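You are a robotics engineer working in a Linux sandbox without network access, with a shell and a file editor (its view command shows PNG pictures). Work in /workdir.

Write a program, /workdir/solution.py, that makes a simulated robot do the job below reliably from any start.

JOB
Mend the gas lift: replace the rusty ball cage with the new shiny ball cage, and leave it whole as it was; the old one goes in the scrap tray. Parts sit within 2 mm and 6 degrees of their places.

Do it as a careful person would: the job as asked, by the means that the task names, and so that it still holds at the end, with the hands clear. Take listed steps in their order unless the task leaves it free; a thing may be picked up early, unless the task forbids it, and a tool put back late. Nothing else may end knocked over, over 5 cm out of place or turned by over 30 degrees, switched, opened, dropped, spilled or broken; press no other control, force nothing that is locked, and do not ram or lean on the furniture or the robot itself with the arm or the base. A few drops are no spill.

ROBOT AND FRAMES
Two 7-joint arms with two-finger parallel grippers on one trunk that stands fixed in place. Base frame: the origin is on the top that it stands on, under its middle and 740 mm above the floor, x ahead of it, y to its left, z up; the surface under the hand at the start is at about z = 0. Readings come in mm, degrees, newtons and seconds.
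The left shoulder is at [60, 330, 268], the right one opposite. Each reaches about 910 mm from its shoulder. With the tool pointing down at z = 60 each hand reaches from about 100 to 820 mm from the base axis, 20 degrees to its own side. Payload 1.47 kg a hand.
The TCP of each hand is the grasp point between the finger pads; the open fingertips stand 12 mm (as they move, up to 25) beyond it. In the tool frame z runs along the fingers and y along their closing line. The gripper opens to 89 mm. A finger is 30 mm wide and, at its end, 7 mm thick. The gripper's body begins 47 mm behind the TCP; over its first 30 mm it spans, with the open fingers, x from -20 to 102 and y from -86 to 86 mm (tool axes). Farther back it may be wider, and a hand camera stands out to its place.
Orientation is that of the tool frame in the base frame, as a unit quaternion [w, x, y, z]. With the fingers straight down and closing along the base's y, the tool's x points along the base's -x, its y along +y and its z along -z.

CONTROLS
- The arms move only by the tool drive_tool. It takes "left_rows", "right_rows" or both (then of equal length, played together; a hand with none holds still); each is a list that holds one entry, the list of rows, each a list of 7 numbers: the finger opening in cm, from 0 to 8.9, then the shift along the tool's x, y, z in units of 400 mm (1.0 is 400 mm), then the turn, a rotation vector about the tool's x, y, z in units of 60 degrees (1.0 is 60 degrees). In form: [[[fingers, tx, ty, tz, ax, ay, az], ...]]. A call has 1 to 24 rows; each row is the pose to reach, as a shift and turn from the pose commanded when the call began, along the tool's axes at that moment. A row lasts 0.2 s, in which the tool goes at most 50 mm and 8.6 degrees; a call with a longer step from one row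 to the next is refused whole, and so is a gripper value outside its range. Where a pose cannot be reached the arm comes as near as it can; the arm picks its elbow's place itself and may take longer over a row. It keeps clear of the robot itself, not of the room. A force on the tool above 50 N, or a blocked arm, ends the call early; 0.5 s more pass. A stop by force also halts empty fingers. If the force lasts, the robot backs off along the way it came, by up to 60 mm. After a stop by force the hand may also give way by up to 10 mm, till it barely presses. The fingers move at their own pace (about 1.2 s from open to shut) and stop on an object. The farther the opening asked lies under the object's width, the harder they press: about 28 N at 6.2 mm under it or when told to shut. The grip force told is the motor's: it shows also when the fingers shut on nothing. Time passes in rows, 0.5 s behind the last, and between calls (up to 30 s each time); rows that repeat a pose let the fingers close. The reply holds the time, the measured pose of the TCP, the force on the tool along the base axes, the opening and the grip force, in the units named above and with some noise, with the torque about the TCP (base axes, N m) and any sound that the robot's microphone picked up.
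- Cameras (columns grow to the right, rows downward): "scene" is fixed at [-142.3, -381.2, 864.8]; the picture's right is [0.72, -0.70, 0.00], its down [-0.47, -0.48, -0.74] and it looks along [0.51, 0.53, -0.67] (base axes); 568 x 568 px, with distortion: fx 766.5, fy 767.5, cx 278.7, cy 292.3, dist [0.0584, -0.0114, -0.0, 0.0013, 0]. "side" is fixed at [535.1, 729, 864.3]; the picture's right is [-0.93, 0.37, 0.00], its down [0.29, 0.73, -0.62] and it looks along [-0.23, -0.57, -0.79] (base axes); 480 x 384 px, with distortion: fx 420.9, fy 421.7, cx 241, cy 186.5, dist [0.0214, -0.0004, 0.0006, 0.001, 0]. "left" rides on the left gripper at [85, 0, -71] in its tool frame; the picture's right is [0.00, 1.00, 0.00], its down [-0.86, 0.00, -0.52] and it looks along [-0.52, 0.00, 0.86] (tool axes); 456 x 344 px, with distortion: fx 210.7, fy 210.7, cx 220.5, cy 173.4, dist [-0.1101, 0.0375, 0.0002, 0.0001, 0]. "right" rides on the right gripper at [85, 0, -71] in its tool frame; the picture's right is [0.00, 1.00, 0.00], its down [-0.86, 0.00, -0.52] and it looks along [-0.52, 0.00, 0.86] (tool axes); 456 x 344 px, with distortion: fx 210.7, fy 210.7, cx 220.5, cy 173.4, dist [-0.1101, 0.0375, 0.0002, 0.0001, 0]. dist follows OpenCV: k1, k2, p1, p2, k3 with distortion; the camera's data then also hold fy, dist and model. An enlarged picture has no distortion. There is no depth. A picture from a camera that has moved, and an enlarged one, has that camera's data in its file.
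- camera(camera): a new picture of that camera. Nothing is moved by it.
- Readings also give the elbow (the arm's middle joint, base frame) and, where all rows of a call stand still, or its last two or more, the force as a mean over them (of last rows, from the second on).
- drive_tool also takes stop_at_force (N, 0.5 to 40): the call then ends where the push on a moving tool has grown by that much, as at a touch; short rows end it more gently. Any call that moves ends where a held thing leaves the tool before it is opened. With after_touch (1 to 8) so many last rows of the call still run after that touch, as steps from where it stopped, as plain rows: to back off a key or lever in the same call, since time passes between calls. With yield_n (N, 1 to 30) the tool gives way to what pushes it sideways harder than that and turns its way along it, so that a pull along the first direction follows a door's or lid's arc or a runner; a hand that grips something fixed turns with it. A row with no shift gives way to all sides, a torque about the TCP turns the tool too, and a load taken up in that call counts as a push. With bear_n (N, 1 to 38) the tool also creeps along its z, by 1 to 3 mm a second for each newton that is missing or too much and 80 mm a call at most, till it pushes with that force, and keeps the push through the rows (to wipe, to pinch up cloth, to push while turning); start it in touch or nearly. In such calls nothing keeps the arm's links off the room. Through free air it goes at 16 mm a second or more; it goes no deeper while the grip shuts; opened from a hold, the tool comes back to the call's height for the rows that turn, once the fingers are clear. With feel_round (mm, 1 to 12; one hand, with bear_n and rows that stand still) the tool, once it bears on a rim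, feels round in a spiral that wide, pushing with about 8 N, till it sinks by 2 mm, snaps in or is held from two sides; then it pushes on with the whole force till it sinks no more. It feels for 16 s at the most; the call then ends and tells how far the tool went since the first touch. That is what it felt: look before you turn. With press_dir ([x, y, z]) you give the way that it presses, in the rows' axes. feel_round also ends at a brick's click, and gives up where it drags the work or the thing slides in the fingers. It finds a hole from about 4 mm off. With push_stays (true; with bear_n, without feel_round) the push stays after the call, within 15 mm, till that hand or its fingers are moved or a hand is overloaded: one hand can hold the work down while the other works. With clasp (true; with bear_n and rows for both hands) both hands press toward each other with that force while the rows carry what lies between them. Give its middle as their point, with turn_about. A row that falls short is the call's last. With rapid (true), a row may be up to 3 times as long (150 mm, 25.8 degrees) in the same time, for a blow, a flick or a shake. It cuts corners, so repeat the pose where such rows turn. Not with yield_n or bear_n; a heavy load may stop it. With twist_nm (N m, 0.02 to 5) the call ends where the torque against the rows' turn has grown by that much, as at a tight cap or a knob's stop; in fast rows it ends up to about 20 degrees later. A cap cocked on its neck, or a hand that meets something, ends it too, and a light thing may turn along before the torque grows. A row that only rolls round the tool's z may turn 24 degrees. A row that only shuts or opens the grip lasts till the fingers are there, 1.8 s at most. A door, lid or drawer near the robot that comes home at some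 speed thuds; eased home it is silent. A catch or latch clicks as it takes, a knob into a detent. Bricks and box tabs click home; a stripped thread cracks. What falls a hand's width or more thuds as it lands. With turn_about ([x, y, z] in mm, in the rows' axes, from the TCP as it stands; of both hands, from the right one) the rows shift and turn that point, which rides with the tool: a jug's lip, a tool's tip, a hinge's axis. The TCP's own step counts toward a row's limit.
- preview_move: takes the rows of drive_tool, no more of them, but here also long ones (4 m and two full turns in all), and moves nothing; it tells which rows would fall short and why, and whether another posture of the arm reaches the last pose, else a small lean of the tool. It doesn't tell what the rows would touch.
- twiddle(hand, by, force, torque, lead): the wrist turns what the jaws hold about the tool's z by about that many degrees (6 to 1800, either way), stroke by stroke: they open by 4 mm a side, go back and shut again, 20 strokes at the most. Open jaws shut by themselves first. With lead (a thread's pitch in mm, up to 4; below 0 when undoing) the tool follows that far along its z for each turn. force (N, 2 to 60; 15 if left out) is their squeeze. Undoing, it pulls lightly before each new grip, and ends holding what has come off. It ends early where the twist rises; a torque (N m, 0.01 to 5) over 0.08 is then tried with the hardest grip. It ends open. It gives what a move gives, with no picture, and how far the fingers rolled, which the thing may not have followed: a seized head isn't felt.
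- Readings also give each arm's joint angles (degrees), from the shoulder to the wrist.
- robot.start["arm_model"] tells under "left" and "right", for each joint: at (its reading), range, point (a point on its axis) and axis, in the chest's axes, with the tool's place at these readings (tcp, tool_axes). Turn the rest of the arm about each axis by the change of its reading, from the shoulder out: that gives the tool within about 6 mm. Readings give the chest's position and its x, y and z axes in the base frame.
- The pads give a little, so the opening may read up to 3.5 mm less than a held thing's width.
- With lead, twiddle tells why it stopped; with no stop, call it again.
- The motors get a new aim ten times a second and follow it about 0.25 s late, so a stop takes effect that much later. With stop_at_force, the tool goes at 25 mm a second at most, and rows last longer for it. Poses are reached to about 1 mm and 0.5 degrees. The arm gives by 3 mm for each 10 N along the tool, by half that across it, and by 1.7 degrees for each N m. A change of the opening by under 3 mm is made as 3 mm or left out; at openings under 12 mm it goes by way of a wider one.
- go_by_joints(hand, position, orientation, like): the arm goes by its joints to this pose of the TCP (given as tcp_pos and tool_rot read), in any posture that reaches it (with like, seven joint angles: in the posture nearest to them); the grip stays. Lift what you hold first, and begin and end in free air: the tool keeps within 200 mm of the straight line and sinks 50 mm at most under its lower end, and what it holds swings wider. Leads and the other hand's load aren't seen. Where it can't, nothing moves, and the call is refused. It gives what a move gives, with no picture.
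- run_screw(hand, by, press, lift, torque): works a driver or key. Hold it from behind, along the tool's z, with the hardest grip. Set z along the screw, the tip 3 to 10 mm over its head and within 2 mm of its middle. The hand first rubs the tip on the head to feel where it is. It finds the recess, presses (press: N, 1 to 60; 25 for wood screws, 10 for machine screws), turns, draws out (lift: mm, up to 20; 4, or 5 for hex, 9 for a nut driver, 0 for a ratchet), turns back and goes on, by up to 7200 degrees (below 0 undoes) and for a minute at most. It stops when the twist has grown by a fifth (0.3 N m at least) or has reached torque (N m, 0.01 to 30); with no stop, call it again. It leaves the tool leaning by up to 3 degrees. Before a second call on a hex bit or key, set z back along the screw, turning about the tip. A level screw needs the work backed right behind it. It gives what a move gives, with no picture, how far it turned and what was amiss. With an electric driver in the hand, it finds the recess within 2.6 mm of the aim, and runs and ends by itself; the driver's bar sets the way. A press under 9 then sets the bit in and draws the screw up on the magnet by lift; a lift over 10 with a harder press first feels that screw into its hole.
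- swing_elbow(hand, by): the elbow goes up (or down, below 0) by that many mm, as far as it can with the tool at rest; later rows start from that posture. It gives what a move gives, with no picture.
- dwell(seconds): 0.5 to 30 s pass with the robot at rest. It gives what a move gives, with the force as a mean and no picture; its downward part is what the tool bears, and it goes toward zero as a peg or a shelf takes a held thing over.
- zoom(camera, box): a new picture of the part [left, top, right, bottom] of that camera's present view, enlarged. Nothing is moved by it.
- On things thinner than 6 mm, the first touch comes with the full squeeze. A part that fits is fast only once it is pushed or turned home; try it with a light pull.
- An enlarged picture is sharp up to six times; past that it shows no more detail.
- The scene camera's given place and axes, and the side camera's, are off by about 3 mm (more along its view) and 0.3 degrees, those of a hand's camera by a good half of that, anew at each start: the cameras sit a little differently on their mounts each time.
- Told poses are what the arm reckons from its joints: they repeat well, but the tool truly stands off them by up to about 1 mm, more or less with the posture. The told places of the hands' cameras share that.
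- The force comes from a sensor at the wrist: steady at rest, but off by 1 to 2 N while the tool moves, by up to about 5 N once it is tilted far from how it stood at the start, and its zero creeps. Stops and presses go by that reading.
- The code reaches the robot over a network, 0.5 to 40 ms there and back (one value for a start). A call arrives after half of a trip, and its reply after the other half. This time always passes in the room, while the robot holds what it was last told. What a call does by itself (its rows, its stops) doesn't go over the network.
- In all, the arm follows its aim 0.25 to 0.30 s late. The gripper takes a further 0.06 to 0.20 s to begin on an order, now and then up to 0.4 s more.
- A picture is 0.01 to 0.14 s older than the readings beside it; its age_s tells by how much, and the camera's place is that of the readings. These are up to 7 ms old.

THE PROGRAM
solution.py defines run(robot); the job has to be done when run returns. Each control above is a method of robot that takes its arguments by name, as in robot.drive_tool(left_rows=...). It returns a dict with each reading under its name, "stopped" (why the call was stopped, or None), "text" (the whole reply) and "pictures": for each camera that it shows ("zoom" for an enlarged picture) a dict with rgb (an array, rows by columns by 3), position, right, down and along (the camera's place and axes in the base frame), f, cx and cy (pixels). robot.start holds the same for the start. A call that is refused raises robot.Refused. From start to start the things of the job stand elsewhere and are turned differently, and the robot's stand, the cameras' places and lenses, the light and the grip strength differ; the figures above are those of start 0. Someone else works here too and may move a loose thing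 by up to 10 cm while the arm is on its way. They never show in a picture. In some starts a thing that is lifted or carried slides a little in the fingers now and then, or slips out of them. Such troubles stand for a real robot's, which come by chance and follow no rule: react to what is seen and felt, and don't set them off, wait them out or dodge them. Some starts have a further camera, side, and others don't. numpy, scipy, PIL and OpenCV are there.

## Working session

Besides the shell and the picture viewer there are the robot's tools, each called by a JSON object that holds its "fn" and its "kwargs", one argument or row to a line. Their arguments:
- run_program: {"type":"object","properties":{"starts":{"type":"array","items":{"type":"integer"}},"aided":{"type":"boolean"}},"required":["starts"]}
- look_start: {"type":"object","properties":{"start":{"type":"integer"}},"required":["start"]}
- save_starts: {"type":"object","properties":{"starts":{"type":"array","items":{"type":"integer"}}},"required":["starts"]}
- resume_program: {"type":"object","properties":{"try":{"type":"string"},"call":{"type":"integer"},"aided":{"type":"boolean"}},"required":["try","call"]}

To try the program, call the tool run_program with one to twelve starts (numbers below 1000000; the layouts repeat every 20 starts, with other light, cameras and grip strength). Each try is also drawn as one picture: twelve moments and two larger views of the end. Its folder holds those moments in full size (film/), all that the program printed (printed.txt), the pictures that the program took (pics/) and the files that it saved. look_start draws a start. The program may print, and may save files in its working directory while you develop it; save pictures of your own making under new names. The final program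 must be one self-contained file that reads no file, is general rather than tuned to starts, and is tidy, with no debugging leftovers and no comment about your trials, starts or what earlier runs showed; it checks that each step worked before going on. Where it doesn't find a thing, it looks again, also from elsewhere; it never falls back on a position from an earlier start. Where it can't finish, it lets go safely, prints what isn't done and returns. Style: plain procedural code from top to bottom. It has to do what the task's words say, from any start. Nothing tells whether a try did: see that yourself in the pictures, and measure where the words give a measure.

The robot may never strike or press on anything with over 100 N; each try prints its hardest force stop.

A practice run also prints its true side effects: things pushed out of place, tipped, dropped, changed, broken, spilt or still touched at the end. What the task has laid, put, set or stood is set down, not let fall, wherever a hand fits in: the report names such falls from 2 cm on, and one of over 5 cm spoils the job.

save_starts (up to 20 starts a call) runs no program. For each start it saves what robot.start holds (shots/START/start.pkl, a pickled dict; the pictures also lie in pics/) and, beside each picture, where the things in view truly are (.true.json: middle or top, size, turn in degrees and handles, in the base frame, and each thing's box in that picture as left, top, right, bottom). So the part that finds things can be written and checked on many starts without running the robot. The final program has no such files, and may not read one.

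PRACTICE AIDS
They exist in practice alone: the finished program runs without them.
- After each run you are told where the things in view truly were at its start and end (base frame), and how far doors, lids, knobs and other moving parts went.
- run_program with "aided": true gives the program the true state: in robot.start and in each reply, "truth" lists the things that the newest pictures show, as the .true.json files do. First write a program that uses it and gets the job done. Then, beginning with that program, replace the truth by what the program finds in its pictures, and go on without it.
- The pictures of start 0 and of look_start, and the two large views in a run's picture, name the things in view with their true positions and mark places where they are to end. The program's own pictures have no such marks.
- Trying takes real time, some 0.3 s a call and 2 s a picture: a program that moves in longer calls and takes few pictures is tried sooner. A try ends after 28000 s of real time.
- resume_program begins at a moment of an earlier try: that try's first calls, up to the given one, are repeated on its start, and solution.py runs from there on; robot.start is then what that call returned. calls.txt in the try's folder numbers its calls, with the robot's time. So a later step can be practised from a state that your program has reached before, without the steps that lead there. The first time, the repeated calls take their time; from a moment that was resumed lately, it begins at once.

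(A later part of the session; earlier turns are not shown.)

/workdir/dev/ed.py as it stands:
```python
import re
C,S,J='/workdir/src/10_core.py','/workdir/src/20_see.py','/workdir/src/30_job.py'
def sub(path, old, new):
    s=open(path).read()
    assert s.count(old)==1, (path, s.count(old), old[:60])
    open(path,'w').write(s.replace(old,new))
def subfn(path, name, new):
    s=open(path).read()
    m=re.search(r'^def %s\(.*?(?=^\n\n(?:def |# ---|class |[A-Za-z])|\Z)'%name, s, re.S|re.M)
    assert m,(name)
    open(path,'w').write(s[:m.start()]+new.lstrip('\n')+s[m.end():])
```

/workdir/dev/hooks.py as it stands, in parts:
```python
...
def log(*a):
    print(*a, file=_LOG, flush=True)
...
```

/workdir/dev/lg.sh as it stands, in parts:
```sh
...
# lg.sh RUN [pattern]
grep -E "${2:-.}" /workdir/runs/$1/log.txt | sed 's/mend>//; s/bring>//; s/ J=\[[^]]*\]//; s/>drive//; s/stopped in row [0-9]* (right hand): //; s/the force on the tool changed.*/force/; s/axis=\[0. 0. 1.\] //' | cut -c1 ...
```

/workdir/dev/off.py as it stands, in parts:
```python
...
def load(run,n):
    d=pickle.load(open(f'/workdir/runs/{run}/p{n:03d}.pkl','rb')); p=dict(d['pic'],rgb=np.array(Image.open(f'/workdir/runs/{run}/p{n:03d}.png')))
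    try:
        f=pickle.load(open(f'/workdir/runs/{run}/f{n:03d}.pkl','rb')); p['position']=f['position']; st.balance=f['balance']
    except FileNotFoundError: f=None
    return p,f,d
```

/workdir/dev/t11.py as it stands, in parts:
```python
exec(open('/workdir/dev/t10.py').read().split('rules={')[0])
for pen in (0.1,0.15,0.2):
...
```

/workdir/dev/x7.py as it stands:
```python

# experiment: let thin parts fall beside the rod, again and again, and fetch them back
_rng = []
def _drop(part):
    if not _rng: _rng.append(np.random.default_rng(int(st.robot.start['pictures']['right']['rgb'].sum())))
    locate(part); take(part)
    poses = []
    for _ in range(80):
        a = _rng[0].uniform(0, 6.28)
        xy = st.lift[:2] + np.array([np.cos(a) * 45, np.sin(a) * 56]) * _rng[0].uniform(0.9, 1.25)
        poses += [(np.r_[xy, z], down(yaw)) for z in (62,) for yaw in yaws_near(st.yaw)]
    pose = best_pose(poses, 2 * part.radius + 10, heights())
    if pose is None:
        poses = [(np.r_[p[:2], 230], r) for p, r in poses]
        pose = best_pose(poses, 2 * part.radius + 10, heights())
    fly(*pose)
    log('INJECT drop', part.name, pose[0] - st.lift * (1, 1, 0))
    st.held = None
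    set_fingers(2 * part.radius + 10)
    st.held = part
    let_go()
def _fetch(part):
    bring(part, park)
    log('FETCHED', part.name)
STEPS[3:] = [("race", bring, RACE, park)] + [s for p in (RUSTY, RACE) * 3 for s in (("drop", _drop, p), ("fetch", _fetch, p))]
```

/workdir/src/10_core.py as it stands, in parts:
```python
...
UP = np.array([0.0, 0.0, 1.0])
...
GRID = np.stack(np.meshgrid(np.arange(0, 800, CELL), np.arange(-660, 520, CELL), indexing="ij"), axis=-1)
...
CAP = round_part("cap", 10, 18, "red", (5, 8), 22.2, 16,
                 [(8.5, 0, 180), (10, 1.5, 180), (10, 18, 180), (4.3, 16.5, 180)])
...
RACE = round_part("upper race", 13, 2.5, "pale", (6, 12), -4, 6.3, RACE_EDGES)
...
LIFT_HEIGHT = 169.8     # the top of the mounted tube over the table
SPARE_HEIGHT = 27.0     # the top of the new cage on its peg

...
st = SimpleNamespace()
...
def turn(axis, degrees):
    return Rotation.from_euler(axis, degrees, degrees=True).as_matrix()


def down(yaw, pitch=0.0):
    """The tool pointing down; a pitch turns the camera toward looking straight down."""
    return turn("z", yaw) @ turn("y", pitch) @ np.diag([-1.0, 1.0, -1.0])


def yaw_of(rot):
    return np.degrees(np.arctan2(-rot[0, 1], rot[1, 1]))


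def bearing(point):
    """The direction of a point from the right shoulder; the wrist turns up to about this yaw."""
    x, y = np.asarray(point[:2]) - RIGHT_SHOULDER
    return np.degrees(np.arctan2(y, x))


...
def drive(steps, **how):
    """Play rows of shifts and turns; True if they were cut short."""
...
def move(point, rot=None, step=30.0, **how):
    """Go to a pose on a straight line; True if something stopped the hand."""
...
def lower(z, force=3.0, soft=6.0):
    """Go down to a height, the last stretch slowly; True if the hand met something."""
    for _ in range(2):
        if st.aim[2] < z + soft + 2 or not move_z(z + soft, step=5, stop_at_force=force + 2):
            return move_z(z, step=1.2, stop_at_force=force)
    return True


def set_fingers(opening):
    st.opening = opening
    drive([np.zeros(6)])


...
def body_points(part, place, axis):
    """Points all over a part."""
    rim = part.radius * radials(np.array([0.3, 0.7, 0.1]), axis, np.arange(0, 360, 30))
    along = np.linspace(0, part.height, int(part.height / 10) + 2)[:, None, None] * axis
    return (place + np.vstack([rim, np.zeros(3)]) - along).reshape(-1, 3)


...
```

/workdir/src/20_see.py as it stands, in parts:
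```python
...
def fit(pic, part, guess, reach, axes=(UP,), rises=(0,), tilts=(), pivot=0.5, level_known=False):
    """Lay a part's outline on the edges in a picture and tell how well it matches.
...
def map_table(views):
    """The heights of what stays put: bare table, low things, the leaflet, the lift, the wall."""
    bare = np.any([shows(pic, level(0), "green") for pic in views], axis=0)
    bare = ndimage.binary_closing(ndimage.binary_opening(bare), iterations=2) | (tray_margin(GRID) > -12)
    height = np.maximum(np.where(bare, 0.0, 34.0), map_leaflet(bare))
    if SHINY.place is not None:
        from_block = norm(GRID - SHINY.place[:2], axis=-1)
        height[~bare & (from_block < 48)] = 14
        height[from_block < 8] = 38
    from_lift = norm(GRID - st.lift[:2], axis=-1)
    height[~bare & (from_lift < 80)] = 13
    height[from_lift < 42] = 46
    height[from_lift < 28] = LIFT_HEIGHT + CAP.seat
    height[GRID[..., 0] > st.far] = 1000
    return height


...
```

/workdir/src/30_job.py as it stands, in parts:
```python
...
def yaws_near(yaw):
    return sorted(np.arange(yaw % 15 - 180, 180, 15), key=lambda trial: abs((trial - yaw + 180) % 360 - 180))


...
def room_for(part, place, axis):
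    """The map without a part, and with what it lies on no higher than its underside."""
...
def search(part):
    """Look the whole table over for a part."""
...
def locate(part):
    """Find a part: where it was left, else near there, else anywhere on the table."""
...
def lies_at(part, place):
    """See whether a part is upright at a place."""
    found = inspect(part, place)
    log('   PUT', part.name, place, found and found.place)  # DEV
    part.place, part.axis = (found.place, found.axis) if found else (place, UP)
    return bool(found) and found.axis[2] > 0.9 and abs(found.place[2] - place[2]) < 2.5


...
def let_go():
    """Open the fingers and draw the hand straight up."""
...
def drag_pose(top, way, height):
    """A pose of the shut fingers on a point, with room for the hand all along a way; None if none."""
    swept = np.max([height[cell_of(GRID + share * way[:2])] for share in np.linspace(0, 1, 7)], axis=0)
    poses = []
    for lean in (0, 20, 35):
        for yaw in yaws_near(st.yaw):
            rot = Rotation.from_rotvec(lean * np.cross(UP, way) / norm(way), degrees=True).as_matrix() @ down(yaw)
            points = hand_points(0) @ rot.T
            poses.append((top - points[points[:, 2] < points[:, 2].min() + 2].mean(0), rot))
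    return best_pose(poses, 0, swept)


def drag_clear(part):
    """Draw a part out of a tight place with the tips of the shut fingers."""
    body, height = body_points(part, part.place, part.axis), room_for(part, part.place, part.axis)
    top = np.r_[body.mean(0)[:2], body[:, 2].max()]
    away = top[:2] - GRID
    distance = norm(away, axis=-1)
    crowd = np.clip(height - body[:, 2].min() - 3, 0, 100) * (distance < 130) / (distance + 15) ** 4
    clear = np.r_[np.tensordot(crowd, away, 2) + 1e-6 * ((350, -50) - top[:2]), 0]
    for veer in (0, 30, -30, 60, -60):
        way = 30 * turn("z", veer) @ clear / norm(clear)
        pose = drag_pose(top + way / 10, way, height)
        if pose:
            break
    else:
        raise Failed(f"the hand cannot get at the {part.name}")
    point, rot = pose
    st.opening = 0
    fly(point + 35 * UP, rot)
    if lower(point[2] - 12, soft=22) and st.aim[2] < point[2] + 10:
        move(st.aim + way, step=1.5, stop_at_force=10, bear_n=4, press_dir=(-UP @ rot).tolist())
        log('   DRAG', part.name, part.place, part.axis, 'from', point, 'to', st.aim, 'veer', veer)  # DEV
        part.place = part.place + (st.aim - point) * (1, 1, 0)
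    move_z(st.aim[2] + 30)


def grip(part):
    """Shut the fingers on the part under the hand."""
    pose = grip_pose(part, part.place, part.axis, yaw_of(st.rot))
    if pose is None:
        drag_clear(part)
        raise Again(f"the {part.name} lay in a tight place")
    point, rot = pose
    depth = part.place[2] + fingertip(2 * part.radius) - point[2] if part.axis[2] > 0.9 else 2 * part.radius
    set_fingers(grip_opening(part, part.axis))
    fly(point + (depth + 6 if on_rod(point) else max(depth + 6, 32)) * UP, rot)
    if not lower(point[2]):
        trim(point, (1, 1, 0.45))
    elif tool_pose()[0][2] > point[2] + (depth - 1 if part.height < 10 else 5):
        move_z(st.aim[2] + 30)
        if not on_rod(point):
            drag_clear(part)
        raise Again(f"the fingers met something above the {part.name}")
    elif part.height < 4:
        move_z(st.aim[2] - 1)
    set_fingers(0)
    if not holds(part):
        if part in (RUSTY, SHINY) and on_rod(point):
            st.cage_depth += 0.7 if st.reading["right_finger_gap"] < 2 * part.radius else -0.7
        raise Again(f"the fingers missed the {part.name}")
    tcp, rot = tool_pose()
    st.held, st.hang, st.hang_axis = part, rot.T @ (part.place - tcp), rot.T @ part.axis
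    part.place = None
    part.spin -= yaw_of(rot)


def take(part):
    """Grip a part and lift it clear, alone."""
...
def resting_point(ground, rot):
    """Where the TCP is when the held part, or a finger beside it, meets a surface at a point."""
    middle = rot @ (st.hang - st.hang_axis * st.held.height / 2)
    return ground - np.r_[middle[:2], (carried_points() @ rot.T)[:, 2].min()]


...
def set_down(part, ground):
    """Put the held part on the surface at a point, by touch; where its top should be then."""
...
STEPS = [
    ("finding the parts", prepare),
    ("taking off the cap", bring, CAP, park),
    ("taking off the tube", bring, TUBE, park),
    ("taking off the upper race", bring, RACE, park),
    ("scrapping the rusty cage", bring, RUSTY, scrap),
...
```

```bash
cd /workdir; python - <<'E'
import sys; sys.path.insert(0,'/workdir/dev')
from ed import *
sub(S,'''    height[from_lift < 42] = 46
    height[from_lift < 28] = LIFT_HEIGHT + CAP.seat
''','''    height[from_lift < 42] = SOCKET_HEIGHT
    height[from_lift < 20] = LIFT_HEIGHT + CAP.seat
''')
sub(C,'''SPARE_HEIGHT = 27.0 ''','''SOCKET_HEIGHT = 46.0    # the square block in which the lift stands
SPARE_HEIGHT = 27.0 ''')
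sub(J,'''    for lean in (0, 20, 35):
        for yaw in yaws_near(st.yaw):
''','''    for lean in (35, 20, 0):
        for yaw in sorted(yaws_near(st.yaw), key=lambda trial: round(abs(down(trial)[:, 0] @ way))):
''')
sub(J,'''    """Draw a part out of a tight place with the tips of the shut fingers."""
    body, height = body_points(part, part.place, part.axis), room_for(part, part.place, part.axis)
''','''    """Draw a part out of a tight place with the shut fingers, which feel for the corners of the socket."""
    body, height = body_points(part, part.place, part.axis), room_for(part, part.place, part.axis)
    height[(height == SOCKET_HEIGHT) & (norm(GRID - st.lift[:2], axis=-1) > 29)] = 0
''')
E
cat > dev/x8.py <<'E'

# experiment: pinch the race off the table with several presses and yaws
_mode = [1.0, 0]
_move_z = move_z
def move_z(z, **how):
    f = _tb.extract_stack()[-2]
    if f.name == 'grip' and abs(st.aim[2] - 1 - z) < 1e-6:
        return _move_z(st.aim[2] - _mode[0], **how)
    return _move_z(z, **how)
def _trial():
    rng = np.random.default_rng(int(st.robot.start['pictures']['right']['rgb'].sum()))
    yaw0 = st.yaw
    spot = np.r_[st.lift[0] + 115, st.lift[1] - 60, st.table]
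    locate(RACE); take(RACE); lies_at(RACE, set_down(RACE, spot))
    for n in range(21):
        _mode[0] = (1.0, 2.5, 4.5)[n % 3]
        st.yaw = yaw0 + 15 * rng.integers(-3, 4)
        if st.yaw > bearing(spot) - 10: st.yaw -= 90
        locate(RACE)
        try:
            grip(RACE)
            g, f, z = st.reading['right_finger_gap'], st.reading['right_contact_force'][2], st.reading['right_tcp_pos'][2]
            move_z(st.aim[2] + 24, step=5, stop_at_force=15)
            move_z(st.aim[2] + 10); move_z(st.aim[2] - 10)
            log('TRIAL', _mode[0], round(yaw_of(st.rot)), 'ok', g, f, z)
            p = resting_point(spot, st.rot)
            move(p + 8 * UP); lower(p[2] - 6, soft=12); let_go()
        except Again as e:
            log('TRIAL', _mode[0], round(yaw_of(st.rot)), 'FAIL', str(e)[-25:], st.reading['right_finger_gap'])
            let_go()
    st.yaw = yaw0
import traceback as _tb
STEPS[3:] = [("trial", _trial)]
E
cat dev/build.sh; dev/build.sh dev/x8.py
```

```text
#!/bin/bash
cd /workdir
if [ "$1" = final ]; then cat src/*.py | grep -v '# DEV' > solution.py
else cat src/*.py $1 dev/hooks.py > solution.py; fi
python -m py_compile solution.py && wc -l solution.py
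1324 solution.py
```

{"fn": "run_program", "kwargs": {
  "starts": [190,196,183,191]
}}

```text
start 190: the program ran to its end; ended at 561 s after 528 calls; force stops 0; side effects: none; picture: runs/045_start190/film.png
truly, at the start (base frame, mm): shiny ball cage middle [205.0, 70.0, 25.0], turned -90.0 degrees; lift tube middle [275.0, 200.0, 107.0], turned -90.0 degrees; end washer middle [275.0, 200.0, 171.0], turned -90.0 degrees; retaining cap middle [275.0, 200.0, 183.0], turned -90.0 degrees; scrap tray top [175.0, -66.0, 4.0], turned -118.0 degrees; leaflet middle [535.0, 210.0, 133.0], turned -81.0 degrees
truly, at the end (base frame, mm): shiny ball cage middle [205.0, 70.0, 25.0], turned -90.0 degrees; bearing race middle [376.0, 126.0, 1.0], turned -128.0 degrees; lift tube middle [412.0, 30.0, 63.0], turned -90.0 degrees; end washer middle [416.0, 25.0, 127.0], turned -100.0 degrees; retaining cap middle [293.0, 100.0, 9.0], turned -89.0 degrees; scrap tray top [175.0, -66.0, 4.0], turned -118.0 degrees; leaflet middle [535.0, 210.0, 133.0], turned -81.0 degrees; scrap tray middle [175.0, -66.0, 13.0], turned -118.0 degrees; sticky notes middle [565.0, -250.0, 5.0], turned -98.0 degrees
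Done.

start 196: the program ran to its end; ended at 547 s after 493 calls; force stops 0; side effects: none; picture: runs/045_start196/film.png
truly, at the start (base frame, mm): shiny ball cage middle [255.0, 20.0, 25.0], turned -90.0 degrees; lift tube middle [325.0, 150.0, 107.0], turned -90.0 degrees; end washer middle [325.0, 150.0, 171.0], turned -90.0 degrees; retaining cap middle [325.0, 150.0, 183.0], turned -90.0 degrees; scrap tray top [307.0, -127.0, 4.0], turned -119.0 degrees; scrap tray middle [307.0, -127.0, 13.0], turned -119.0 degrees
truly, at the end (base frame, mm): rubber buffer middle [325.0, 150.0, 145.0], turned -90.0 degrees; bearing race middle [325.0, 150.0, 156.0], turned -90.0 degrees; shiny ball cage middle [255.0, 20.0, 25.0], turned -90.0 degrees; bearing race middle [438.0, 99.0, 1.0], turned -83.0 degrees; lift tube middle [173.0, 129.0, 63.0], turned -90.0 degrees; end washer middle [173.0, 129.0, 127.0], turned -90.0 degrees; retaining cap middle [392.0, 80.0, 9.0], turned -89.0 degrees; rusty ball cage middle [325.0, 150.0, 161.0], turned -90.0 degrees; scrap tray top [307.0, -127.0, 4.0], turned -119.0 degrees; leaflet middle [589.0, 111.0, 133.0], turned -101.0 degrees; scrap tray middle [307.0, -127.0, 13.0], turned -119.0 degrees; sticky notes middle [615.0, -300.0, 5.0], turned -98.0 degrees
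Done.

start 183: the program ran to its end; ended at 536 s after 514 calls; force stops 2, the hardest at 50 N; side effects: none; picture: runs/045_start183/film.png
truly, at the start (base frame, mm): shiny ball cage middle [305.0, -130.0, 25.0], turned -90.0 degrees; lift tube middle [375.0, 0.0, 107.0], turned -90.0 degrees; end washer middle [375.0, 0.0, 171.0], turned -90.0 degrees; retaining cap middle [375.0, 0.0, 183.0], turned -90.0 degrees; scrap tray top [345.0, -252.0, 4.0], turned -85.0 degrees; scrap tray middle [345.0, -252.0, 13.0], turned -85.0 degrees; leaflet middle [627.0, 5.0, 133.0], turned -75.0 degrees
truly, at the end (base frame, mm): rubber buffer middle [375.0, 0.0, 145.0], turned -90.0 degrees; bearing race middle [375.0, 0.0, 156.0], turned -90.0 degrees; shiny ball cage middle [305.0, -130.0, 25.0], turned -90.0 degrees; bearing race middle [499.0, -51.0, 1.0], turned -63.0 degrees; lift tube middle [321.0, 110.0, 63.0], turned -89.0 degrees; end washer middle [322.0, 110.0, 127.0], turned -89.0 degrees; retaining cap middle [461.0, 51.0, 9.0], turned -90.0 degrees; rusty ball cage middle [375.0, 0.0, 161.0], turned -90.0 degrees; scrap tray top [345.0, -252.0, 4.0], turned -85.0 degrees; leaflet middle [627.0, 5.0, 133.0], turned -75.0 degrees; scrap tray middle [345.0, -252.0, 13.0], turned -85.0 degrees; sticky notes middle [665.0, -450.0, 5.0], turned -98.0 degrees
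Done.

start 191: the program ran to its end; ended at 533 s after 506 calls; force stops 0; side effects: none; picture: runs/045_start191/film.png
truly, at the start (base frame, mm): shiny ball cage middle [255.0, -30.0, 25.0], turned -90.0 degrees; lift tube middle [325.0, 100.0, 107.0], turned -90.0 degrees; end washer middle [325.0, 100.0, 171.0], turned -90.0 degrees; retaining cap middle [325.0, 100.0, 183.0], turned -90.0 degrees; scrap tray top [300.0, -143.0, 4.0], turned -94.0 degrees; leaflet middle [610.0, 30.0, 133.0], turned -93.0 degrees; scrap tray middle [300.0, -143.0, 13.0], turned -94.0 degrees
truly, at the end (base frame, mm): shiny ball cage middle [255.0, -30.0, 25.0], turned -90.0 degrees; bearing race middle [448.0, 35.0, 1.0], turned -67.0 degrees; lift tube middle [267.0, 210.0, 63.0], turned -90.0 degrees; end washer middle [267.0, 211.0, 127.0], turned -90.0 degrees; retaining cap middle [395.0, 31.0, 9.0], turned -90.0 degrees; scrap tray top [300.0, -143.0, 4.0], turned -94.0 degrees; leaflet middle [610.0, 30.0, 133.0], turned -93.0 degrees; scrap tray middle [300.0, -143.0, 13.0], turned -94.0 degrees; sticky notes middle [615.0, -350.0, 5.0], turned -98.0 degrees
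Done.
```

```bash
cd /workdir; for s in 190 196 183 191; do echo == $s; grep -E "TRIAL|AGAIN" runs/045_start$s/log.txt | sed 's/TRIAL //' | sort | cut -c1-50 | paste - - - ; done; grep -B6 -A2 -E "STOP.*(50 N|above)" runs/045_start183/log.txt | cut -c1-230 | head -30; grep STOP runs/045_start183/log.txt | sed 's/.*STOP//; s/row [0-9]*//' | sort | uniq -c
```

```text
== 190
1.0 -23 FAIL lipped out of the fingers 0.0	1.0 -37 ok 25.2 2.5 25.2	1.0 -7 FAIL lipped out of the fingers 0.0
1.0 -8 FAIL lipped out of the fingers 0.0	1.0 37 ok 25.2 2.2 25.3	1.0 37 ok 25.2 2.8 25.2
1.0 38 ok 25.2 2.6 25.3	2.5 -22 FAIL lipped out of the fingers 0.0	2.5 -37 FAIL lipped out of the fingers 0.0
2.5 -37 ok 25.2 5.1 25.0	2.5 -53 FAIL lipped out of the fingers 0.0	2.5 23 FAIL lipped out of the fingers 0.0
2.5 37 FAIL lipped out of the fingers 0.0	2.5 8 ok 25.2 5.3 25.1	4.5 -22 FAIL lipped out of the fingers 0.0
4.5 -23 FAIL lipped out of the fingers 0.0	4.5 -52 FAIL lipped out of the fingers 14.8	4.5 -67 FAIL lipped out of the fingers 0.0
4.5 22 FAIL lipped out of the fingers 0.0	4.5 37 ok 25.2 8.6 25.1	4.5 38 ok 25.2 8.8 25.3
== 196
1.0 -7 ok 25.1 3.0 25.3	1.0 22 ok 25.1 2.4 25.5	1.0 23 ok 25.1 2.9 25.2
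1.0 23 ok 25.1 3.5 25.3	1.0 37 FAIL lipped out of the fingers 0.0	1.0 38 FAIL lipped out of the fingers 0.0
1.0 38 FAIL lipped out of the fingers 0.0	2.5 -23 FAIL lipped out of the fingers 0.0	2.5 -37 ok 25.1 5.7 25.2
2.5 -38 ok 25.1 5.1 25.2	2.5 -38 ok 25.1 5.9 25.3	2.5 -8 ok 25.1 6.2 25.4
2.5 22 ok 25.1 5.6 25.4	2.5 37 FAIL lipped out of the fingers 3.5	4.5 -22 FAIL lipped out of the fingers 0.0
4.5 -22 FAIL lipped out of the fingers 0.0	4.5 -67 ok 25.1 9.2 25.2	4.5 -8 ok 25.1 9.5 25.2
4.5 23 ok 25.1 8.7 25.2	4.5 38 FAIL lipped out of the fingers 7.3	4.5 7 FAIL lipped out of the fingers 0.0
== 183
1.0 -52 FAIL ers missed the upper race 0.0	1.0 -52 FAIL lipped out of the fingers 0.0	1.0 -53 FAIL lipped out of the fingers 0.0
1.0 -7 ok 25.3 3.8 25.0	1.0 -82 ok 25.3 2.6 24.9	1.0 7 ok 25.3 2.2 25.2
1.0 7 ok 25.3 4.4 24.8	2.5 -22 ok 25.3 6.1 24.9	2.5 -37 FAIL lipped out of the fingers 0.0
2.5 -52 FAIL lipped out of the fingers 0.0	2.5 -52 FAIL lipped out of the fingers 0.0	2.5 -53 ok 25.3 5.5 25.1
2.5 -67 FAIL lipped out of the fingers 0.0	2.5 -68 ok 25.3 5.4 25.0	4.5 -23 ok 25.3 9.4 25.2
4.5 -37 FAIL lipped out of the fingers 0.0	4.5 -7 FAIL lipped out of the fingers 0.0	4.5 7 FAIL lipped out of the fingers 0.0
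4.5 7 ok 25.3 8.7 24.9	4.5 7 ok 25.3 8.8 25.3	4.5 8 ok 25.3 8.4 25.0
== 191
1.0 -23 FAIL lipped out of the fingers 0.0	1.0 -38 FAIL lipped out of the fingers 0.0	1.0 -38 ok 25.5 4.8 25.3
1.0 -53 ok 25.2 4.3 25.0	1.0 7 FAIL ers missed the upper race 20.4	1.0 7 FAIL lipped out of the fingers 0.0
1.0 8 ok 25.2 4.2 25.1	2.5 -22 FAIL lipped out of the fingers 0.0	2.5 -23 FAIL lipped out of the fingers 0.0
2.5 -37 FAIL lipped out of the fingers 0.0	2.5 -38 FAIL ers missed the upper race 0.0	2.5 -52 ok 25.2 6.3 25.1
2.5 22 FAIL lipped out of the fingers 0.0	2.5 7 ok 25.2 6.1 25.2	4.5 -22 ok 25.2 10.4 25.0
4.5 -22 ok 25.2 9.1 25.0	4.5 -38 FAIL lipped out of the fingers 0.0	4.5 -7 ok 25.2 10.2 25.1
4.5 -8 FAIL lipped out of the fingers 0.0	4.5 22 FAIL lipped out of the fingers 0.0	4.5 23 FAIL lipped out of the fingers 0.0
#154 [161.5] attempt>grip>set_fingers>drive r p=[488.3, -60.4, 62.0] ypr=[7.5 0.1 0. ] F=[-0.1, -0.1, -0.1] g=35.2/0.0 J=[  13   22   20  120  -11   40 -147]
#155 [162.4] attempt>grip>fly>drive r p=[489.2, -61.0, 52.7] ypr=[7.5 0.1 0. ] F=[-0.1, 0.2, 0.0] g=35.2/0.1 J=[  13   23   20  120  -12   39 -147]
#156 [164.3] attempt>grip>lower>move_z>move_z>drive r p=[489.0, -61.5, 26.8] ypr=[7.5 0.1 0. ] F=[-0.1, 0.0, 0.0] g=35.2/0.2 J=[  14   26   19  120  -14   36 -146]
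#157 [165.6] attempt>grip>lower>move_z>move_z>drive r p=[488.9, -61.5, 24.6] ypr=[7.5 0.1 0. ] F=[0.0, 0.1, 0.1] g=35.2/0.0 J=[  14   27   19  120  -14   35 -145] STOP stopped in row 4 (right hand): the force on the tool changed b
#158 [166.5] attempt>grip>move_z>move_z>drive r p=[489.0, -61.3, 24.5] ypr=[7.5 0.  0. ] F=[-3.4, -2.1, 8.2] g=35.5/0.6 J=[  14   27   18  120  -14   35 -145]
#159 [167.6] attempt>grip>set_fingers>drive r p=[490.1, -60.1, 25.2] ypr=[ 7.5 -0.2 -0. ] F=[-2.5, -1.2, 9.9] g=25.9/27.7 J=[  14   27   18  120  -14   35 -145]
#160 [168.7] attempt>move_z>move_z>drive r p=[488.8, -62.4, 27.1] ypr=[7.3 0.1 0. ] F=[-0.2, -0.1, -0.2] g=0.0/22.9 J=[  13   26   19  120  -14   36 -145] STOP stopped in row 3 (right hand): the force on the tool passed its limit 
TRIAL 4.5 7 FAIL lipped out of the fingers 0.0
#161 [169.7] attempt>let_go>set_fingers>drive r p=[488.7, -61.4, 27.5] ypr=[7.5 0.1 0. ] F=[-0.2, 0.1, 0.0] g=9.9/0.0 J=[  14   26   19  120  -14   36 -145] >> stops so far: 1, the hardest at 50 N
--
#174 [182.2] attempt>locate>inspect>hover>fly>drive r p=[486.4, -51.1, 61.2] ypr=[-52.5   0.    0. ] F=[0.0, -0.1, 0.0] g=36.0/0.1 J=[ 16  22  17 119 -10  40 -87] >> stops so far: 1, the hardest at 50 N
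#175   pic p028 attempt>locate>inspect>hover
   FIT p028 upper race guess=[487.31 -51.99   1.13] got=[487.21 -51.73   1.89] axis=[0. 0. 1.] sharp=0.99 col=1.00
#177 [183.2] attempt>grip>set_fingers>drive r p=[486.4, -51.2, 61.4] ypr=[-52.5   0.    0. ] F=[-0.1, 0.1, -0.4] g=36.0/0.0 J=[ 16  22  17 119 -10  40 -87] >> stops so far: 1, the hardest at 50 N
#178 [184.2] attempt>grip>fly>drive r p=[486.7, -51.1, 52.9] ypr=[-52.5   0.    0. ] F=[-0.1, -0.1, -0.1] g=36.0/0.0 J=[ 17  23  17 119 -10  39 -87] >> stops so far: 1, the hardest at 50 N
#179 [186.1] attempt>grip>lower>move_z>move_z>drive r p=[487.1, -51.1, 26.6] ypr=[-52.5   0.    0. ] F=[0.0, -0.2, -0.1] g=36.0/0.1 J=[ 17  27  16 119 -12  36 -86] >> stops so far: 1, the hardest at 50 N
#180 [187.8] attempt>grip>lower>move_z>move_z>drive r p=[487.3, -50.8, 24.2] ypr=[-52.5   0.    0. ] F=[-0.4, -0.3, 0.5] g=36.0/0.0 J=[ 17  27  16 119 -12  36 -86] STOP stopped in row 6 (right hand): the force on the tool changed 
#181 [188.8] attempt>grip>move_z>move_z>drive r p=[487.4, -50.7, 24.2] ypr=[-52.5   0.    0. ] F=[-1.0, -0.7, 2.4] g=36.0/0.6 J=[ 17  27  16 119 -12  36 -86] >> stops so far: 1, the hardest at 50 N
#182 [190.3] attempt>grip>set_fingers>drive r p=[487.5, -50.5, 25.4] ypr=[-52.5   0.1   0.1] F=[-0.2, 0.0, 4.1] g=25.9/27.9 J=[ 17  27  16 119 -12  36 -86] >> stops so far: 1, the hardest at 50 N
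#183 [191.4] attempt>move_z>move_z>drive r p=[487.0, -51.3, 40.2] ypr=[-52.5   0.1   0.1] F=[-0.2, -0.1, -0.5] g=0.0/22.6 J=[ 17  25  17 119 -12  37 -86] STOP stopped in row 4 (right hand): the held thing left the tool; the comman
TRIAL 1.0 -52 FAIL lipped out of the fingers 0.0
#184 [192.5] attempt>let_go>set_fingers>drive r p=[487.0, -51.3, 40.2] ypr=[-52.5   0.    0. ] F=[-0.1, 0.0, -0.4] g=9.9/0.1 J=[ 17  25  17 119 -12  37 -86] >> stops so far: 1, the hardest at 50 N
--
#190 [196.1] attempt>locate>inspect>hover>fly>drive r p=[481.8, -56.2, 61.7] ypr=[-52.5   0.1   0.1] F=[-0.2, -0.2, -0.4] g=36.0/0.1 J=[ 16  21  18 121 -10  40 -88] >> stops so far: 1, the hardest at 50 N
#191   pic p030 attempt>locate>inspect>hover
   FIT p030 upper race guess=[482.01 -56.63   1.82] got=[481.9  -56.72   1.72] axis=[0. 0. 1.] sharp=0.98 col=1.00
#193 [197.2] attempt>grip>set_fingers>drive r p=[481.8, -56.2, 61.6] ypr=[-52.5   0.1   0.1] F=[-0.1, 0.0, -0.3] g=36.0/0.1 J=[ 16  21  18 120 -10  40 -88] >> stops so far: 1, the hardest at 50 N
#194 [198.1] attempt>grip>fly>drive r p=[482.1, -57.0, 53.0] ypr=[-52.5   0.1   0.1] F=[-0.3, 0.1, 0.0] g=36.0/0.1 J=[ 16  22  18 121 -11  38 -87] >> stops so far: 1, the hardest at 50 N
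#195 [200.0] attempt>grip>lower>move_z>move_z>drive r p=[482.4, -56.7, 26.7] ypr=[-52.5   0.    0. ] F=[-0.1, -0.3, -0.2] g=36.0/0.1 J=[ 16  26  17 121 -12  35 -86] >> stops so far: 1, the hardest at 50 N
#196 [201.4] attempt>grip>lower>move_z>move_z>drive r p=[481.7, -56.5, 24.5] ypr=[-52.5   0.    0. ] F=[0.1, -0.1, 0.1] g=36.0/0.0 J=[ 16  26  16 121 -13  35 -86] STOP stopped in row 4 (right hand): the force on the tool changed b
      1  stopped in  (right hand): the force on the tool changed by as much as was asked; the
      8  stopped in  (right hand): the force on the tool changed by as much as was asked; the 
      5  stopped in  (right hand): the force on the tool changed by as much as was asked; the  >> stops so far: 1, the hardest at 50 N
     23  stopped in  (right hand): the force on the tool changed by as much as was asked; the  >> stops so far: 2, the hardest at 50 N
      3  stopped in  (right hand): the force on the tool changed by as much as was asked; the >> stops so far: 2, the hardest at 50 N
      1  stopped in  (right hand): the force on the tool passed its limit at 50 N (the reading >> stops so far: 1, the hardest at 50 N
      1  stopped in  (right hand): the force on the tool passed its limit at 50 N (the reading >> stops so far: 2, the hardest at 50 N
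      2  stopped in  (right hand): the held thing left the tool; the commanded pose is now the >> stops so far: 1, the hardest at 50 N
      2  stopped in  (right hand): the held thing left the tool; the commanded pose is now the >> stops so far: 2, the hardest at 50 N
```

```bash
cd /workdir; cat > /tmp/a.py <<'E'
import re,glob,pickle,numpy as np
rows=[]
for f in sorted(glob.glob('runs/0[2-4]*/log.txt')):
    L=open(f).read().split('\n'); pic=None; fit=None
    for i,l in enumerate(L):
        m=re.search(r'pic (p\d+)',l)
        if m: pic=m.group(1)
        m=re.search(r'FIT p\d+ (.*?) guess.*got=\[(.*?)\]',l)
        if m: fit=(m.group(1),np.array(m.group(2).split(),float))
        m=re.search(r'grip>set_fingers>drive r p=\[(.*?)\] ypr=\[(.*?)\] F=\[(.*?)\] g=([\d.]+)/([\d.]+)',l)
        if m and float(m.group(5))>15 and fit and fit[0] in('upper race','lower race','end washer'):
            p=np.array(m.group(1).split(','),float)
            if p[2]>28: continue
            yaw=float(m.group(2).split()[0]);g=float(m.group(4))
            ok=not any('AGAIN' in x or 'FAIL' in x for x in L[i+1:i+4])
            d=pickle.load(open(f[:-7]+pic+'.pkl','rb'))
            t=[t for t in d['truth'] or [] if ('race' in t['name'] or 'washer' in t['name']) and np.hypot(*(np.array(t['centre'][:2])-p[:2]))<6]
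            c,s=np.cos(np.radians(yaw)),np.sin(np.radians(yaw));o=fit[1][:2]-p[:2]
            rows.append((fit[0][-6:],ok,g,round((t[0]['yaw']-yaw)%15,1) if t else None,round(o@(c,s),1),round(o@(-s,c),1),f[5:-8]))
for r in sorted(rows,key=lambda r:(r[0],r[1])):
    if r[3] is not None: print(*r)
R=[r for r in rows if r[3] is None and r[0]==' race'[-6:] or r[3] is None and 'race' in r[0]]
for ok in(0,1):
    a=np.array([r[2:3]+r[4:6] for r in R if r[1]==ok],float);print(ok,len(a),np.percentile(a,(5,25,50,75,95),axis=0).T)
E
python /tmp/a.py
```

```text
r race False 25.5 7.6 -0.5 0.3 044_start190
r race False 25.5 10.4 -0.3 -0.4 044_start190
r race False 25.5 5.9 -0.0 -0.2 044_start190
r race False 25.5 7.5 -1.0 -0.8 044_start190
r race False 25.9 1.4 -0.1 -1.5 044_start196
r race True 25.5 4.4 -1.1 -0.7 043_start191
r race True 25.3 3.5 -0.2 -0.8 044_start183
r race True 26.0 1.5 -0.2 -0.6 044_start190
r race True 25.2 14.8 -0.3 -0.3 044_start190
r race True 25.2 3.2 0.3 -1.7 044_start191
r race True 25.9 1.7 -0.2 -0.3 044_start196
washer True 33.6 8.5 -0.2 -2.1 037_start127
washer True 34.0 3.2 -0.7 -0.5 037_start128
washer True 33.6 7.3 0.9 -1.2 037_start130
washer True 33.6 7.6 0.3 -2.2 037_start131
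washer True 32.9 0.6 -0.7 -1.1 037_start134
washer True 33.1 3.5 0.3 0.3 038_start138
0 46 [[ 0.    25.5   25.9   25.9   26.   ]
 [-1.25  -0.875 -0.25   0.     0.75 ]
 [-1.675 -0.975 -0.6   -0.2    0.175]]
1 40 [[25.1   25.1   25.2   25.3   25.31 ]
 [-1.405 -0.8   -0.4    0.1    0.705]
 [-1.6   -1.    -0.55  -0.1    0.205]]
```

```bash
cd /workdir; cat > dev/x8.py <<'E'

# experiment: regrip the race on the table without lifting, see what the gap does
def _trial():
    rng = np.random.default_rng(int(st.robot.start['pictures']['right']['rgb'].sum()))
    spot = np.r_[st.lift[0] + 115, st.lift[1] - 60, st.table]
    locate(RACE); take(RACE); lies_at(RACE, set_down(RACE, spot))
    for n in range(15):
        locate(RACE)
        gaps = []
        try:
            grip(RACE)
            gaps.append(st.reading['right_finger_gap'])
            for k in range(6):
                st.held = None
                set_fingers(32)
                if n % 3 == 1: move(st.aim, turn('z', 4 * (-1) ** (n // 3)) @ st.rot)
                if n % 3 == 2: move(st.aim + 2.0 * (-1) ** (k // 3) * st.rot[:, 0])
                set_fingers(0)
                gaps.append(st.reading['right_finger_gap'])
            st.held = RACE
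            move_z(st.aim[2] + 24, step=5, stop_at_force=15)
            log('TRIAL', ('same', 'turn', 'shift')[n % 3], 'ok  ', gaps)
            p = resting_point(spot, st.rot)
            move(p + 8 * UP); lower(p[2] - 6, soft=12); let_go()
        except Again as e:
            log('TRIAL', ('same', 'turn', 'shift')[n % 3], 'FAIL', gaps)
            let_go()
STEPS[3:] = [("trial", _trial)]
E
dev/build.sh dev/x8.py
```

```text
1319 solution.py
```

{"fn": "run_program", "kwargs": {
  "starts": [190,183],
  "aided": true
}}

```text
start 190: the program ran to its end; ended at 606 s after 542 calls; force stops 0; side effects: none; picture: runs/046_start190/film.png
truly, at the start (base frame, mm): shiny ball cage middle [205.0, 70.0, 25.0], turned -90.0 degrees; lift tube middle [275.0, 200.0, 107.0], turned -90.0 degrees; end washer middle [275.0, 200.0, 171.0], turned -90.0 degrees; retaining cap middle [275.0, 200.0, 183.0], turned -90.0 degrees; scrap tray top [175.0, -66.0, 4.0], turned -118.0 degrees; leaflet middle [535.0, 210.0, 133.0], turned -81.0 degrees
truly, at the end (base frame, mm): shiny ball cage middle [205.0, 70.0, 25.0], turned -90.0 degrees; bearing race middle [426.0, 224.0, 1.0], turned -45.0 degrees; lift tube middle [413.0, 29.0, 63.0], turned -90.0 degrees; end washer middle [413.0, 30.0, 127.0], turned -90.0 degrees; retaining cap middle [291.0, 100.0, 9.0], turned -89.0 degrees; scrap tray top [175.0, -66.0, 4.0], turned -118.0 degrees; leaflet middle [536.0, 210.0, 133.0], turned -81.0 degrees; scrap tray middle [175.0, -66.0, 13.0], turned -118.0 degrees
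Stopped: the hand cannot get at the upper race. Not done: trial.

start 183: the program ran to its end; ended at 503 s after 461 calls; force stops 0; side effects: none; picture: runs/046_start183/film.png
truly, at the start (base frame, mm): shiny ball cage middle [305.0, -130.0, 25.0], turned -90.0 degrees; lift tube middle [375.0, 0.0, 107.0], turned -90.0 degrees; end washer middle [375.0, 0.0, 171.0], turned -90.0 degrees; retaining cap middle [375.0, 0.0, 183.0], turned -90.0 degrees; scrap tray top [345.0, -252.0, 4.0], turned -85.0 degrees; scrap tray middle [345.0, -252.0, 13.0], turned -85.0 degrees; leaflet middle [627.0, 5.0, 133.0], turned -75.0 degrees
truly, at the end (base frame, mm): rubber buffer middle [375.0, 0.0, 145.0], turned -90.0 degrees; bearing race middle [375.0, 0.0, 156.0], turned -90.0 degrees; shiny ball cage middle [305.0, -130.0, 25.0], turned -90.0 degrees; bearing race middle [509.0, -26.0, 13.0], turned -134.0 degrees; lift tube middle [321.0, 109.0, 63.0], turned -86.0 degrees; end washer middle [322.0, 109.0, 127.0], turned -83.0 degrees; retaining cap middle [461.0, 50.0, 9.0], turned -89.0 degrees; rusty ball cage middle [375.0, 0.0, 161.0], turned -90.0 degrees; scrap tray top [345.0, -252.0, 4.0], turned -85.0 degrees; scrap tray middle [345.0, -252.0, 13.0], turned -85.0 degrees
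Stopped: the upper race was not found within reach. Not done: trial.
```

```bash
cd /workdir; for s in 190 183; do grep -h TRIAL runs/046_start$s/log.txt | sort -s -k2,2; done
```

```text
TRIAL same FAIL [25.2, 0.0, 0.0, 0.0, 0.0, 0.0, 0.0]
TRIAL same FAIL [25.2, 25.2, 25.2, 25.2, 25.2, 0.0, 0.0]
TRIAL same FAIL [23.9, 0.0, 0.0, 0.0, 0.0, 0.0, 0.0]
TRIAL same FAIL [25.5, 0.0, 0.0, 0.0, 0.0, 0.0, 0.0]
TRIAL shift FAIL [25.5, 25.5, 25.5, 23.9, 0.0, 0.0, 0.0]
TRIAL shift FAIL [25.5, 16.4, 0.0, 0.0, 25.5, 25.5, 0.0]
TRIAL shift FAIL []
TRIAL shift FAIL [26.0, 26.0, 0.0, 0.0, 0.0, 0.0, 0.0]
TRIAL turn FAIL [25.2, 25.2, 0.0, 0.0, 0.0, 0.0, 0.0]
TRIAL turn FAIL [25.2, 25.5, 0.0, 0.0, 0.0, 0.0, 0.0]
TRIAL turn FAIL [25.2, 12.7, 0.0, 0.0, 0.0, 0.0, 0.0]
TRIAL turn FAIL [25.2, 25.5, 0.0, 0.0, 0.0, 0.0, 0.0]
TRIAL same FAIL [25.3, 25.3, 25.3, 25.3, 25.3, 25.3, 0.0]
TRIAL same ok   [25.3, 25.3, 25.3, 25.3, 25.3, 25.3, 25.3]
TRIAL same FAIL [25.9, 0.0, 0.0, 0.0, 0.0, 0.0, 0.0]
TRIAL shift FAIL [25.6, 0.0, 0.0, 0.0, 0.0, 0.0, 0.0]
TRIAL shift FAIL [25.6, 0.0, 0.0, 0.0, 0.0, 0.0, 0.0]
TRIAL turn FAIL [25.6, 0.0, 0.0, 0.0, 0.0, 0.0, 0.0]
TRIAL turn FAIL [25.9, 0.0, 0.0, 0.0, 0.0, 0.0, 0.0]
TRIAL turn FAIL [25.9, 2.4, 2.4, 2.4, 2.4, 2.4, 2.4]
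```

```bash
cd /workdir; cat > dev/x8.py <<'E'

# experiment: pinch the race off the table with several presses and yaws
import traceback as _tb
_mode = [1.0, 0]
_move_z = move_z
def move_z(z, **how):
    f = _tb.extract_stack()[-2]
    if f.name == 'grip' and abs(st.aim[2] - 1 - z) < 1e-6:
        if _mode[0] == 'bear':
            return drive([np.zeros(6)] * 3, bear_n=1.5)
        return _move_z(st.aim[2] - _mode[0], **how)
    return _move_z(z, **how)
def _trial():
    rng = np.random.default_rng(int(st.robot.start['pictures']['right']['rgb'].sum()))
    yaw0 = st.yaw
    spot = np.r_[st.lift[0] + 115, st.lift[1] - 60, st.table]
    locate(RACE); take(RACE); lies_at(RACE, set_down(RACE, spot))
    for n in range(24):
        _mode[0] = (0.0, -0.6, -1.1)[n % 3]
        st.yaw = yaw0 + 15 * rng.integers(-3, 2)
        if st.yaw > bearing(spot) - 10: st.yaw -= 90
        locate(RACE)
        g = f = z = None
        try:
            grip(RACE)
            g, f, z = st.reading['right_finger_gap'], st.reading['right_contact_force'][2], st.reading['right_tcp_pos'][2]
            move_z(st.aim[2] + 24, step=5, stop_at_force=15)
            move_z(st.aim[2] + 10); move_z(st.aim[2] - 10)
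            log('TRIAL', _mode[0], 'ok', g, f, z)
            p = resting_point(spot, st.rot)
            move(p + 8 * UP); lower(p[2] - 6, soft=12); _move_z(st.aim[2] + 1.5); let_go()
        except Again as e:
            log('TRIAL', _mode[0], 'FAIL', g, f, z)
            let_go()
    st.yaw = yaw0
STEPS[3:] = [("trial", _trial)]
E
dev/build.sh dev/x8.py
```

```text
1327 solution.py
```

{"fn": "run_program", "kwargs": {
  "starts": [184,183,191],
  "aided": true
}}

```text
start 184: the program ran to its end; ended at 397 s after 436 calls; force stops 0; side effects: none; picture: runs/047_start184/film.png
truly, at the start (base frame, mm): shiny ball cage middle [305.0, -180.0, 25.0], turned -90.0 degrees; lift tube middle [375.0, -50.0, 107.0], turned -90.0 degrees; end washer middle [375.0, -50.0, 171.0], turned -90.0 degrees; retaining cap middle [375.0, -50.0, 183.0], turned -90.0 degrees; scrap tray top [265.0, -317.0, 4.0], turned -75.0 degrees; scrap tray middle [265.0, -317.0, 13.0], turned -75.0 degrees
truly, at the end (base frame, mm): rubber buffer middle [375.0, -50.0, 145.0], turned -90.0 degrees; shiny ball cage middle [305.0, -180.0, 25.0], turned -90.0 degrees; bearing race middle [392.0, -149.0, 19.0], turned -85.0 degrees; lift tube middle [322.0, 60.0, 63.0], turned -89.0 degrees; end washer middle [322.0, 60.0, 127.0], turned -89.0 degrees; retaining cap middle [393.0, -149.0, 9.0], turned -89.0 degrees; rusty ball cage middle [375.0, -50.0, 161.0], turned -90.0 degrees; scrap tray top [265.0, -317.0, 4.0], turned -75.0 degrees; scrap tray middle [265.0, -317.0, 13.0], turned -75.0 degrees; leaflet middle [568.0, 60.0, 133.0], turned -87.0 degrees
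Once more: the hand does not fit where the upper race is to go.
Once more: the hand does not fit where the upper race is to go.
Once more: the hand does not fit where the upper race is to go.
Once more: the hand does not fit where the upper race is to go.
Once more: the hand does not fit where the upper race is to go.
Once more: the hand does not fit where the upper race is to go.
Once more: the hand does not fit where the upper race is to go.
Once more: the hand does not fit where the upper race is to go.
Once more: the hand does not fit where the upper race is to go.
Once more: the hand does not fit where the upper race is to go.
Once more: the hand does not fit where the upper race is to go.
Once more: the hand does not fit where the upper race is to go.
Once more: the hand does not fit where the upper race is to go.
Once more: the hand does not fit where the upper race is to go.
Stopped: it went amiss too often. Not done: trial.

start 183: the program ran to its end; ended at 472 s after 469 calls; force stops 0; side effects: none; picture: runs/047_start183/film.png
truly, at the start (base frame, mm): shiny ball cage middle [305.0, -130.0, 25.0], turned -90.0 degrees; lift tube middle [375.0, 0.0, 107.0], turned -90.0 degrees; end washer middle [375.0, 0.0, 171.0], turned -90.0 degrees; retaining cap middle [375.0, 0.0, 183.0], turned -90.0 degrees; scrap tray top [345.0, -252.0, 4.0], turned -85.0 degrees; scrap tray middle [345.0, -252.0, 13.0], turned -85.0 degrees; leaflet middle [627.0, 5.0, 133.0], turned -75.0 degrees
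truly, at the end (base frame, mm): rubber buffer middle [375.0, 0.0, 145.0], turned -90.0 degrees; bearing race middle [375.0, 0.0, 156.0], turned -90.0 degrees; shiny ball cage middle [305.0, -130.0, 25.0], turned -90.0 degrees; bearing race middle [493.0, -47.0, 1.0], turned -81.0 degrees; lift tube middle [322.0, 109.0, 63.0], turned -86.0 degrees; end washer middle [321.0, 110.0, 127.0], turned -86.0 degrees; retaining cap middle [461.0, 50.0, 9.0], turned -90.0 degrees; rusty ball cage middle [375.0, 0.0, 161.0], turned -90.0 degrees; scrap tray top [345.0, -252.0, 4.0], turned -85.0 degrees; leaflet middle [627.0, 5.0, 133.0], turned -75.0 degrees; scrap tray middle [345.0, -252.0, 13.0], turned -85.0 degrees; sticky notes middle [665.0, -450.0, 5.0], turned -98.0 degrees
Done.

start 191: the program ran to its end; ended at 482 s after 469 calls; force stops 0; side effects: none; picture: runs/047_start191/film.png
truly, at the start (base frame, mm): shiny ball cage middle [255.0, -30.0, 25.0], turned -90.0 degrees; lift tube middle [325.0, 100.0, 107.0], turned -90.0 degrees; end washer middle [325.0, 100.0, 171.0], turned -90.0 degrees; retaining cap middle [325.0, 100.0, 183.0], turned -90.0 degrees; scrap tray top [300.0, -143.0, 4.0], turned -94.0 degrees; leaflet middle [610.0, 30.0, 133.0], turned -93.0 degrees; scrap tray middle [300.0, -143.0, 13.0], turned -94.0 degrees
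truly, at the end (base frame, mm): shiny ball cage middle [255.0, -30.0, 25.0], turned -90.0 degrees; bearing race middle [442.0, 47.0, 1.0], turned -67.0 degrees; lift tube middle [267.0, 210.0, 63.0], turned -90.0 degrees; end washer middle [267.0, 210.0, 127.0], turned -90.0 degrees; retaining cap middle [396.0, 30.0, 9.0], turned -89.0 degrees; scrap tray top [300.0, -143.0, 4.0], turned -94.0 degrees; leaflet middle [610.0, 30.0, 133.0], turned -93.0 degrees; scrap tray middle [300.0, -143.0, 13.0], turned -94.0 degrees; sticky notes middle [615.0, -350.0, 5.0], turned -98.0 degrees
Done.
```

```bash
cd /workdir; cat runs/047_start*/log.txt | grep -h TRIAL | sed 's/TRIAL //' | sort | paste - - - - - -
```

```text
-0.6 FAIL None None None	-0.6 FAIL None None None	-0.6 FAIL None None None	-0.6 FAIL None None None	-0.6 FAIL None None None	-0.6 FAIL None None None
-0.6 FAIL None None None	-0.6 FAIL None None None	-0.6 FAIL None None None	-0.6 FAIL None None None	-0.6 FAIL None None None	-0.6 FAIL None None None
-0.6 FAIL None None None	-0.6 FAIL None None None	-0.6 FAIL None None None	-0.6 FAIL None None None	-1.1 FAIL None None None	-1.1 FAIL None None None
-1.1 FAIL None None None	-1.1 FAIL None None None	-1.1 FAIL None None None	-1.1 FAIL None None None	-1.1 FAIL None None None	-1.1 FAIL None None None
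-1.1 FAIL None None None	-1.1 FAIL None None None	-1.1 FAIL None None None	-1.1 FAIL None None None	-1.1 FAIL None None None	-1.1 FAIL None None None
-1.1 FAIL None None None	-1.1 FAIL None None None	0.0 FAIL 25.6 2.1 25.4	0.0 FAIL 25.9 1.5 25.3	0.0 FAIL 25.9 2.5 25.4	0.0 FAIL 25.9 2.6 25.5
0.0 FAIL None None None	0.0 FAIL None None None	0.0 FAIL None None None	0.0 FAIL None None None	0.0 FAIL None None None	0.0 FAIL None None None
0.0 FAIL None None None	0.0 FAIL None None None	0.0 FAIL None None None	0.0 ok 25.2 2.9 25.3	0.0 ok 25.3 0.9 25.0	0.0 ok 25.3 1.4 25.0
```

```bash
cd /workdir
python - <<'E'
import sys; sys.path.insert(0,'/workdir/dev')
from ed import *
sub(J,"        move_z(st.aim[2] - 1)\n","        move_z(st.aim[2] - 1.5)\n")
E
sed -i 's/for p in (RUSTY, RACE) \* 3/for p in (RUSTY,) * 4/' dev/x7.py; dev/build.sh dev/x7.py
```

```text
1316 solution.py
```

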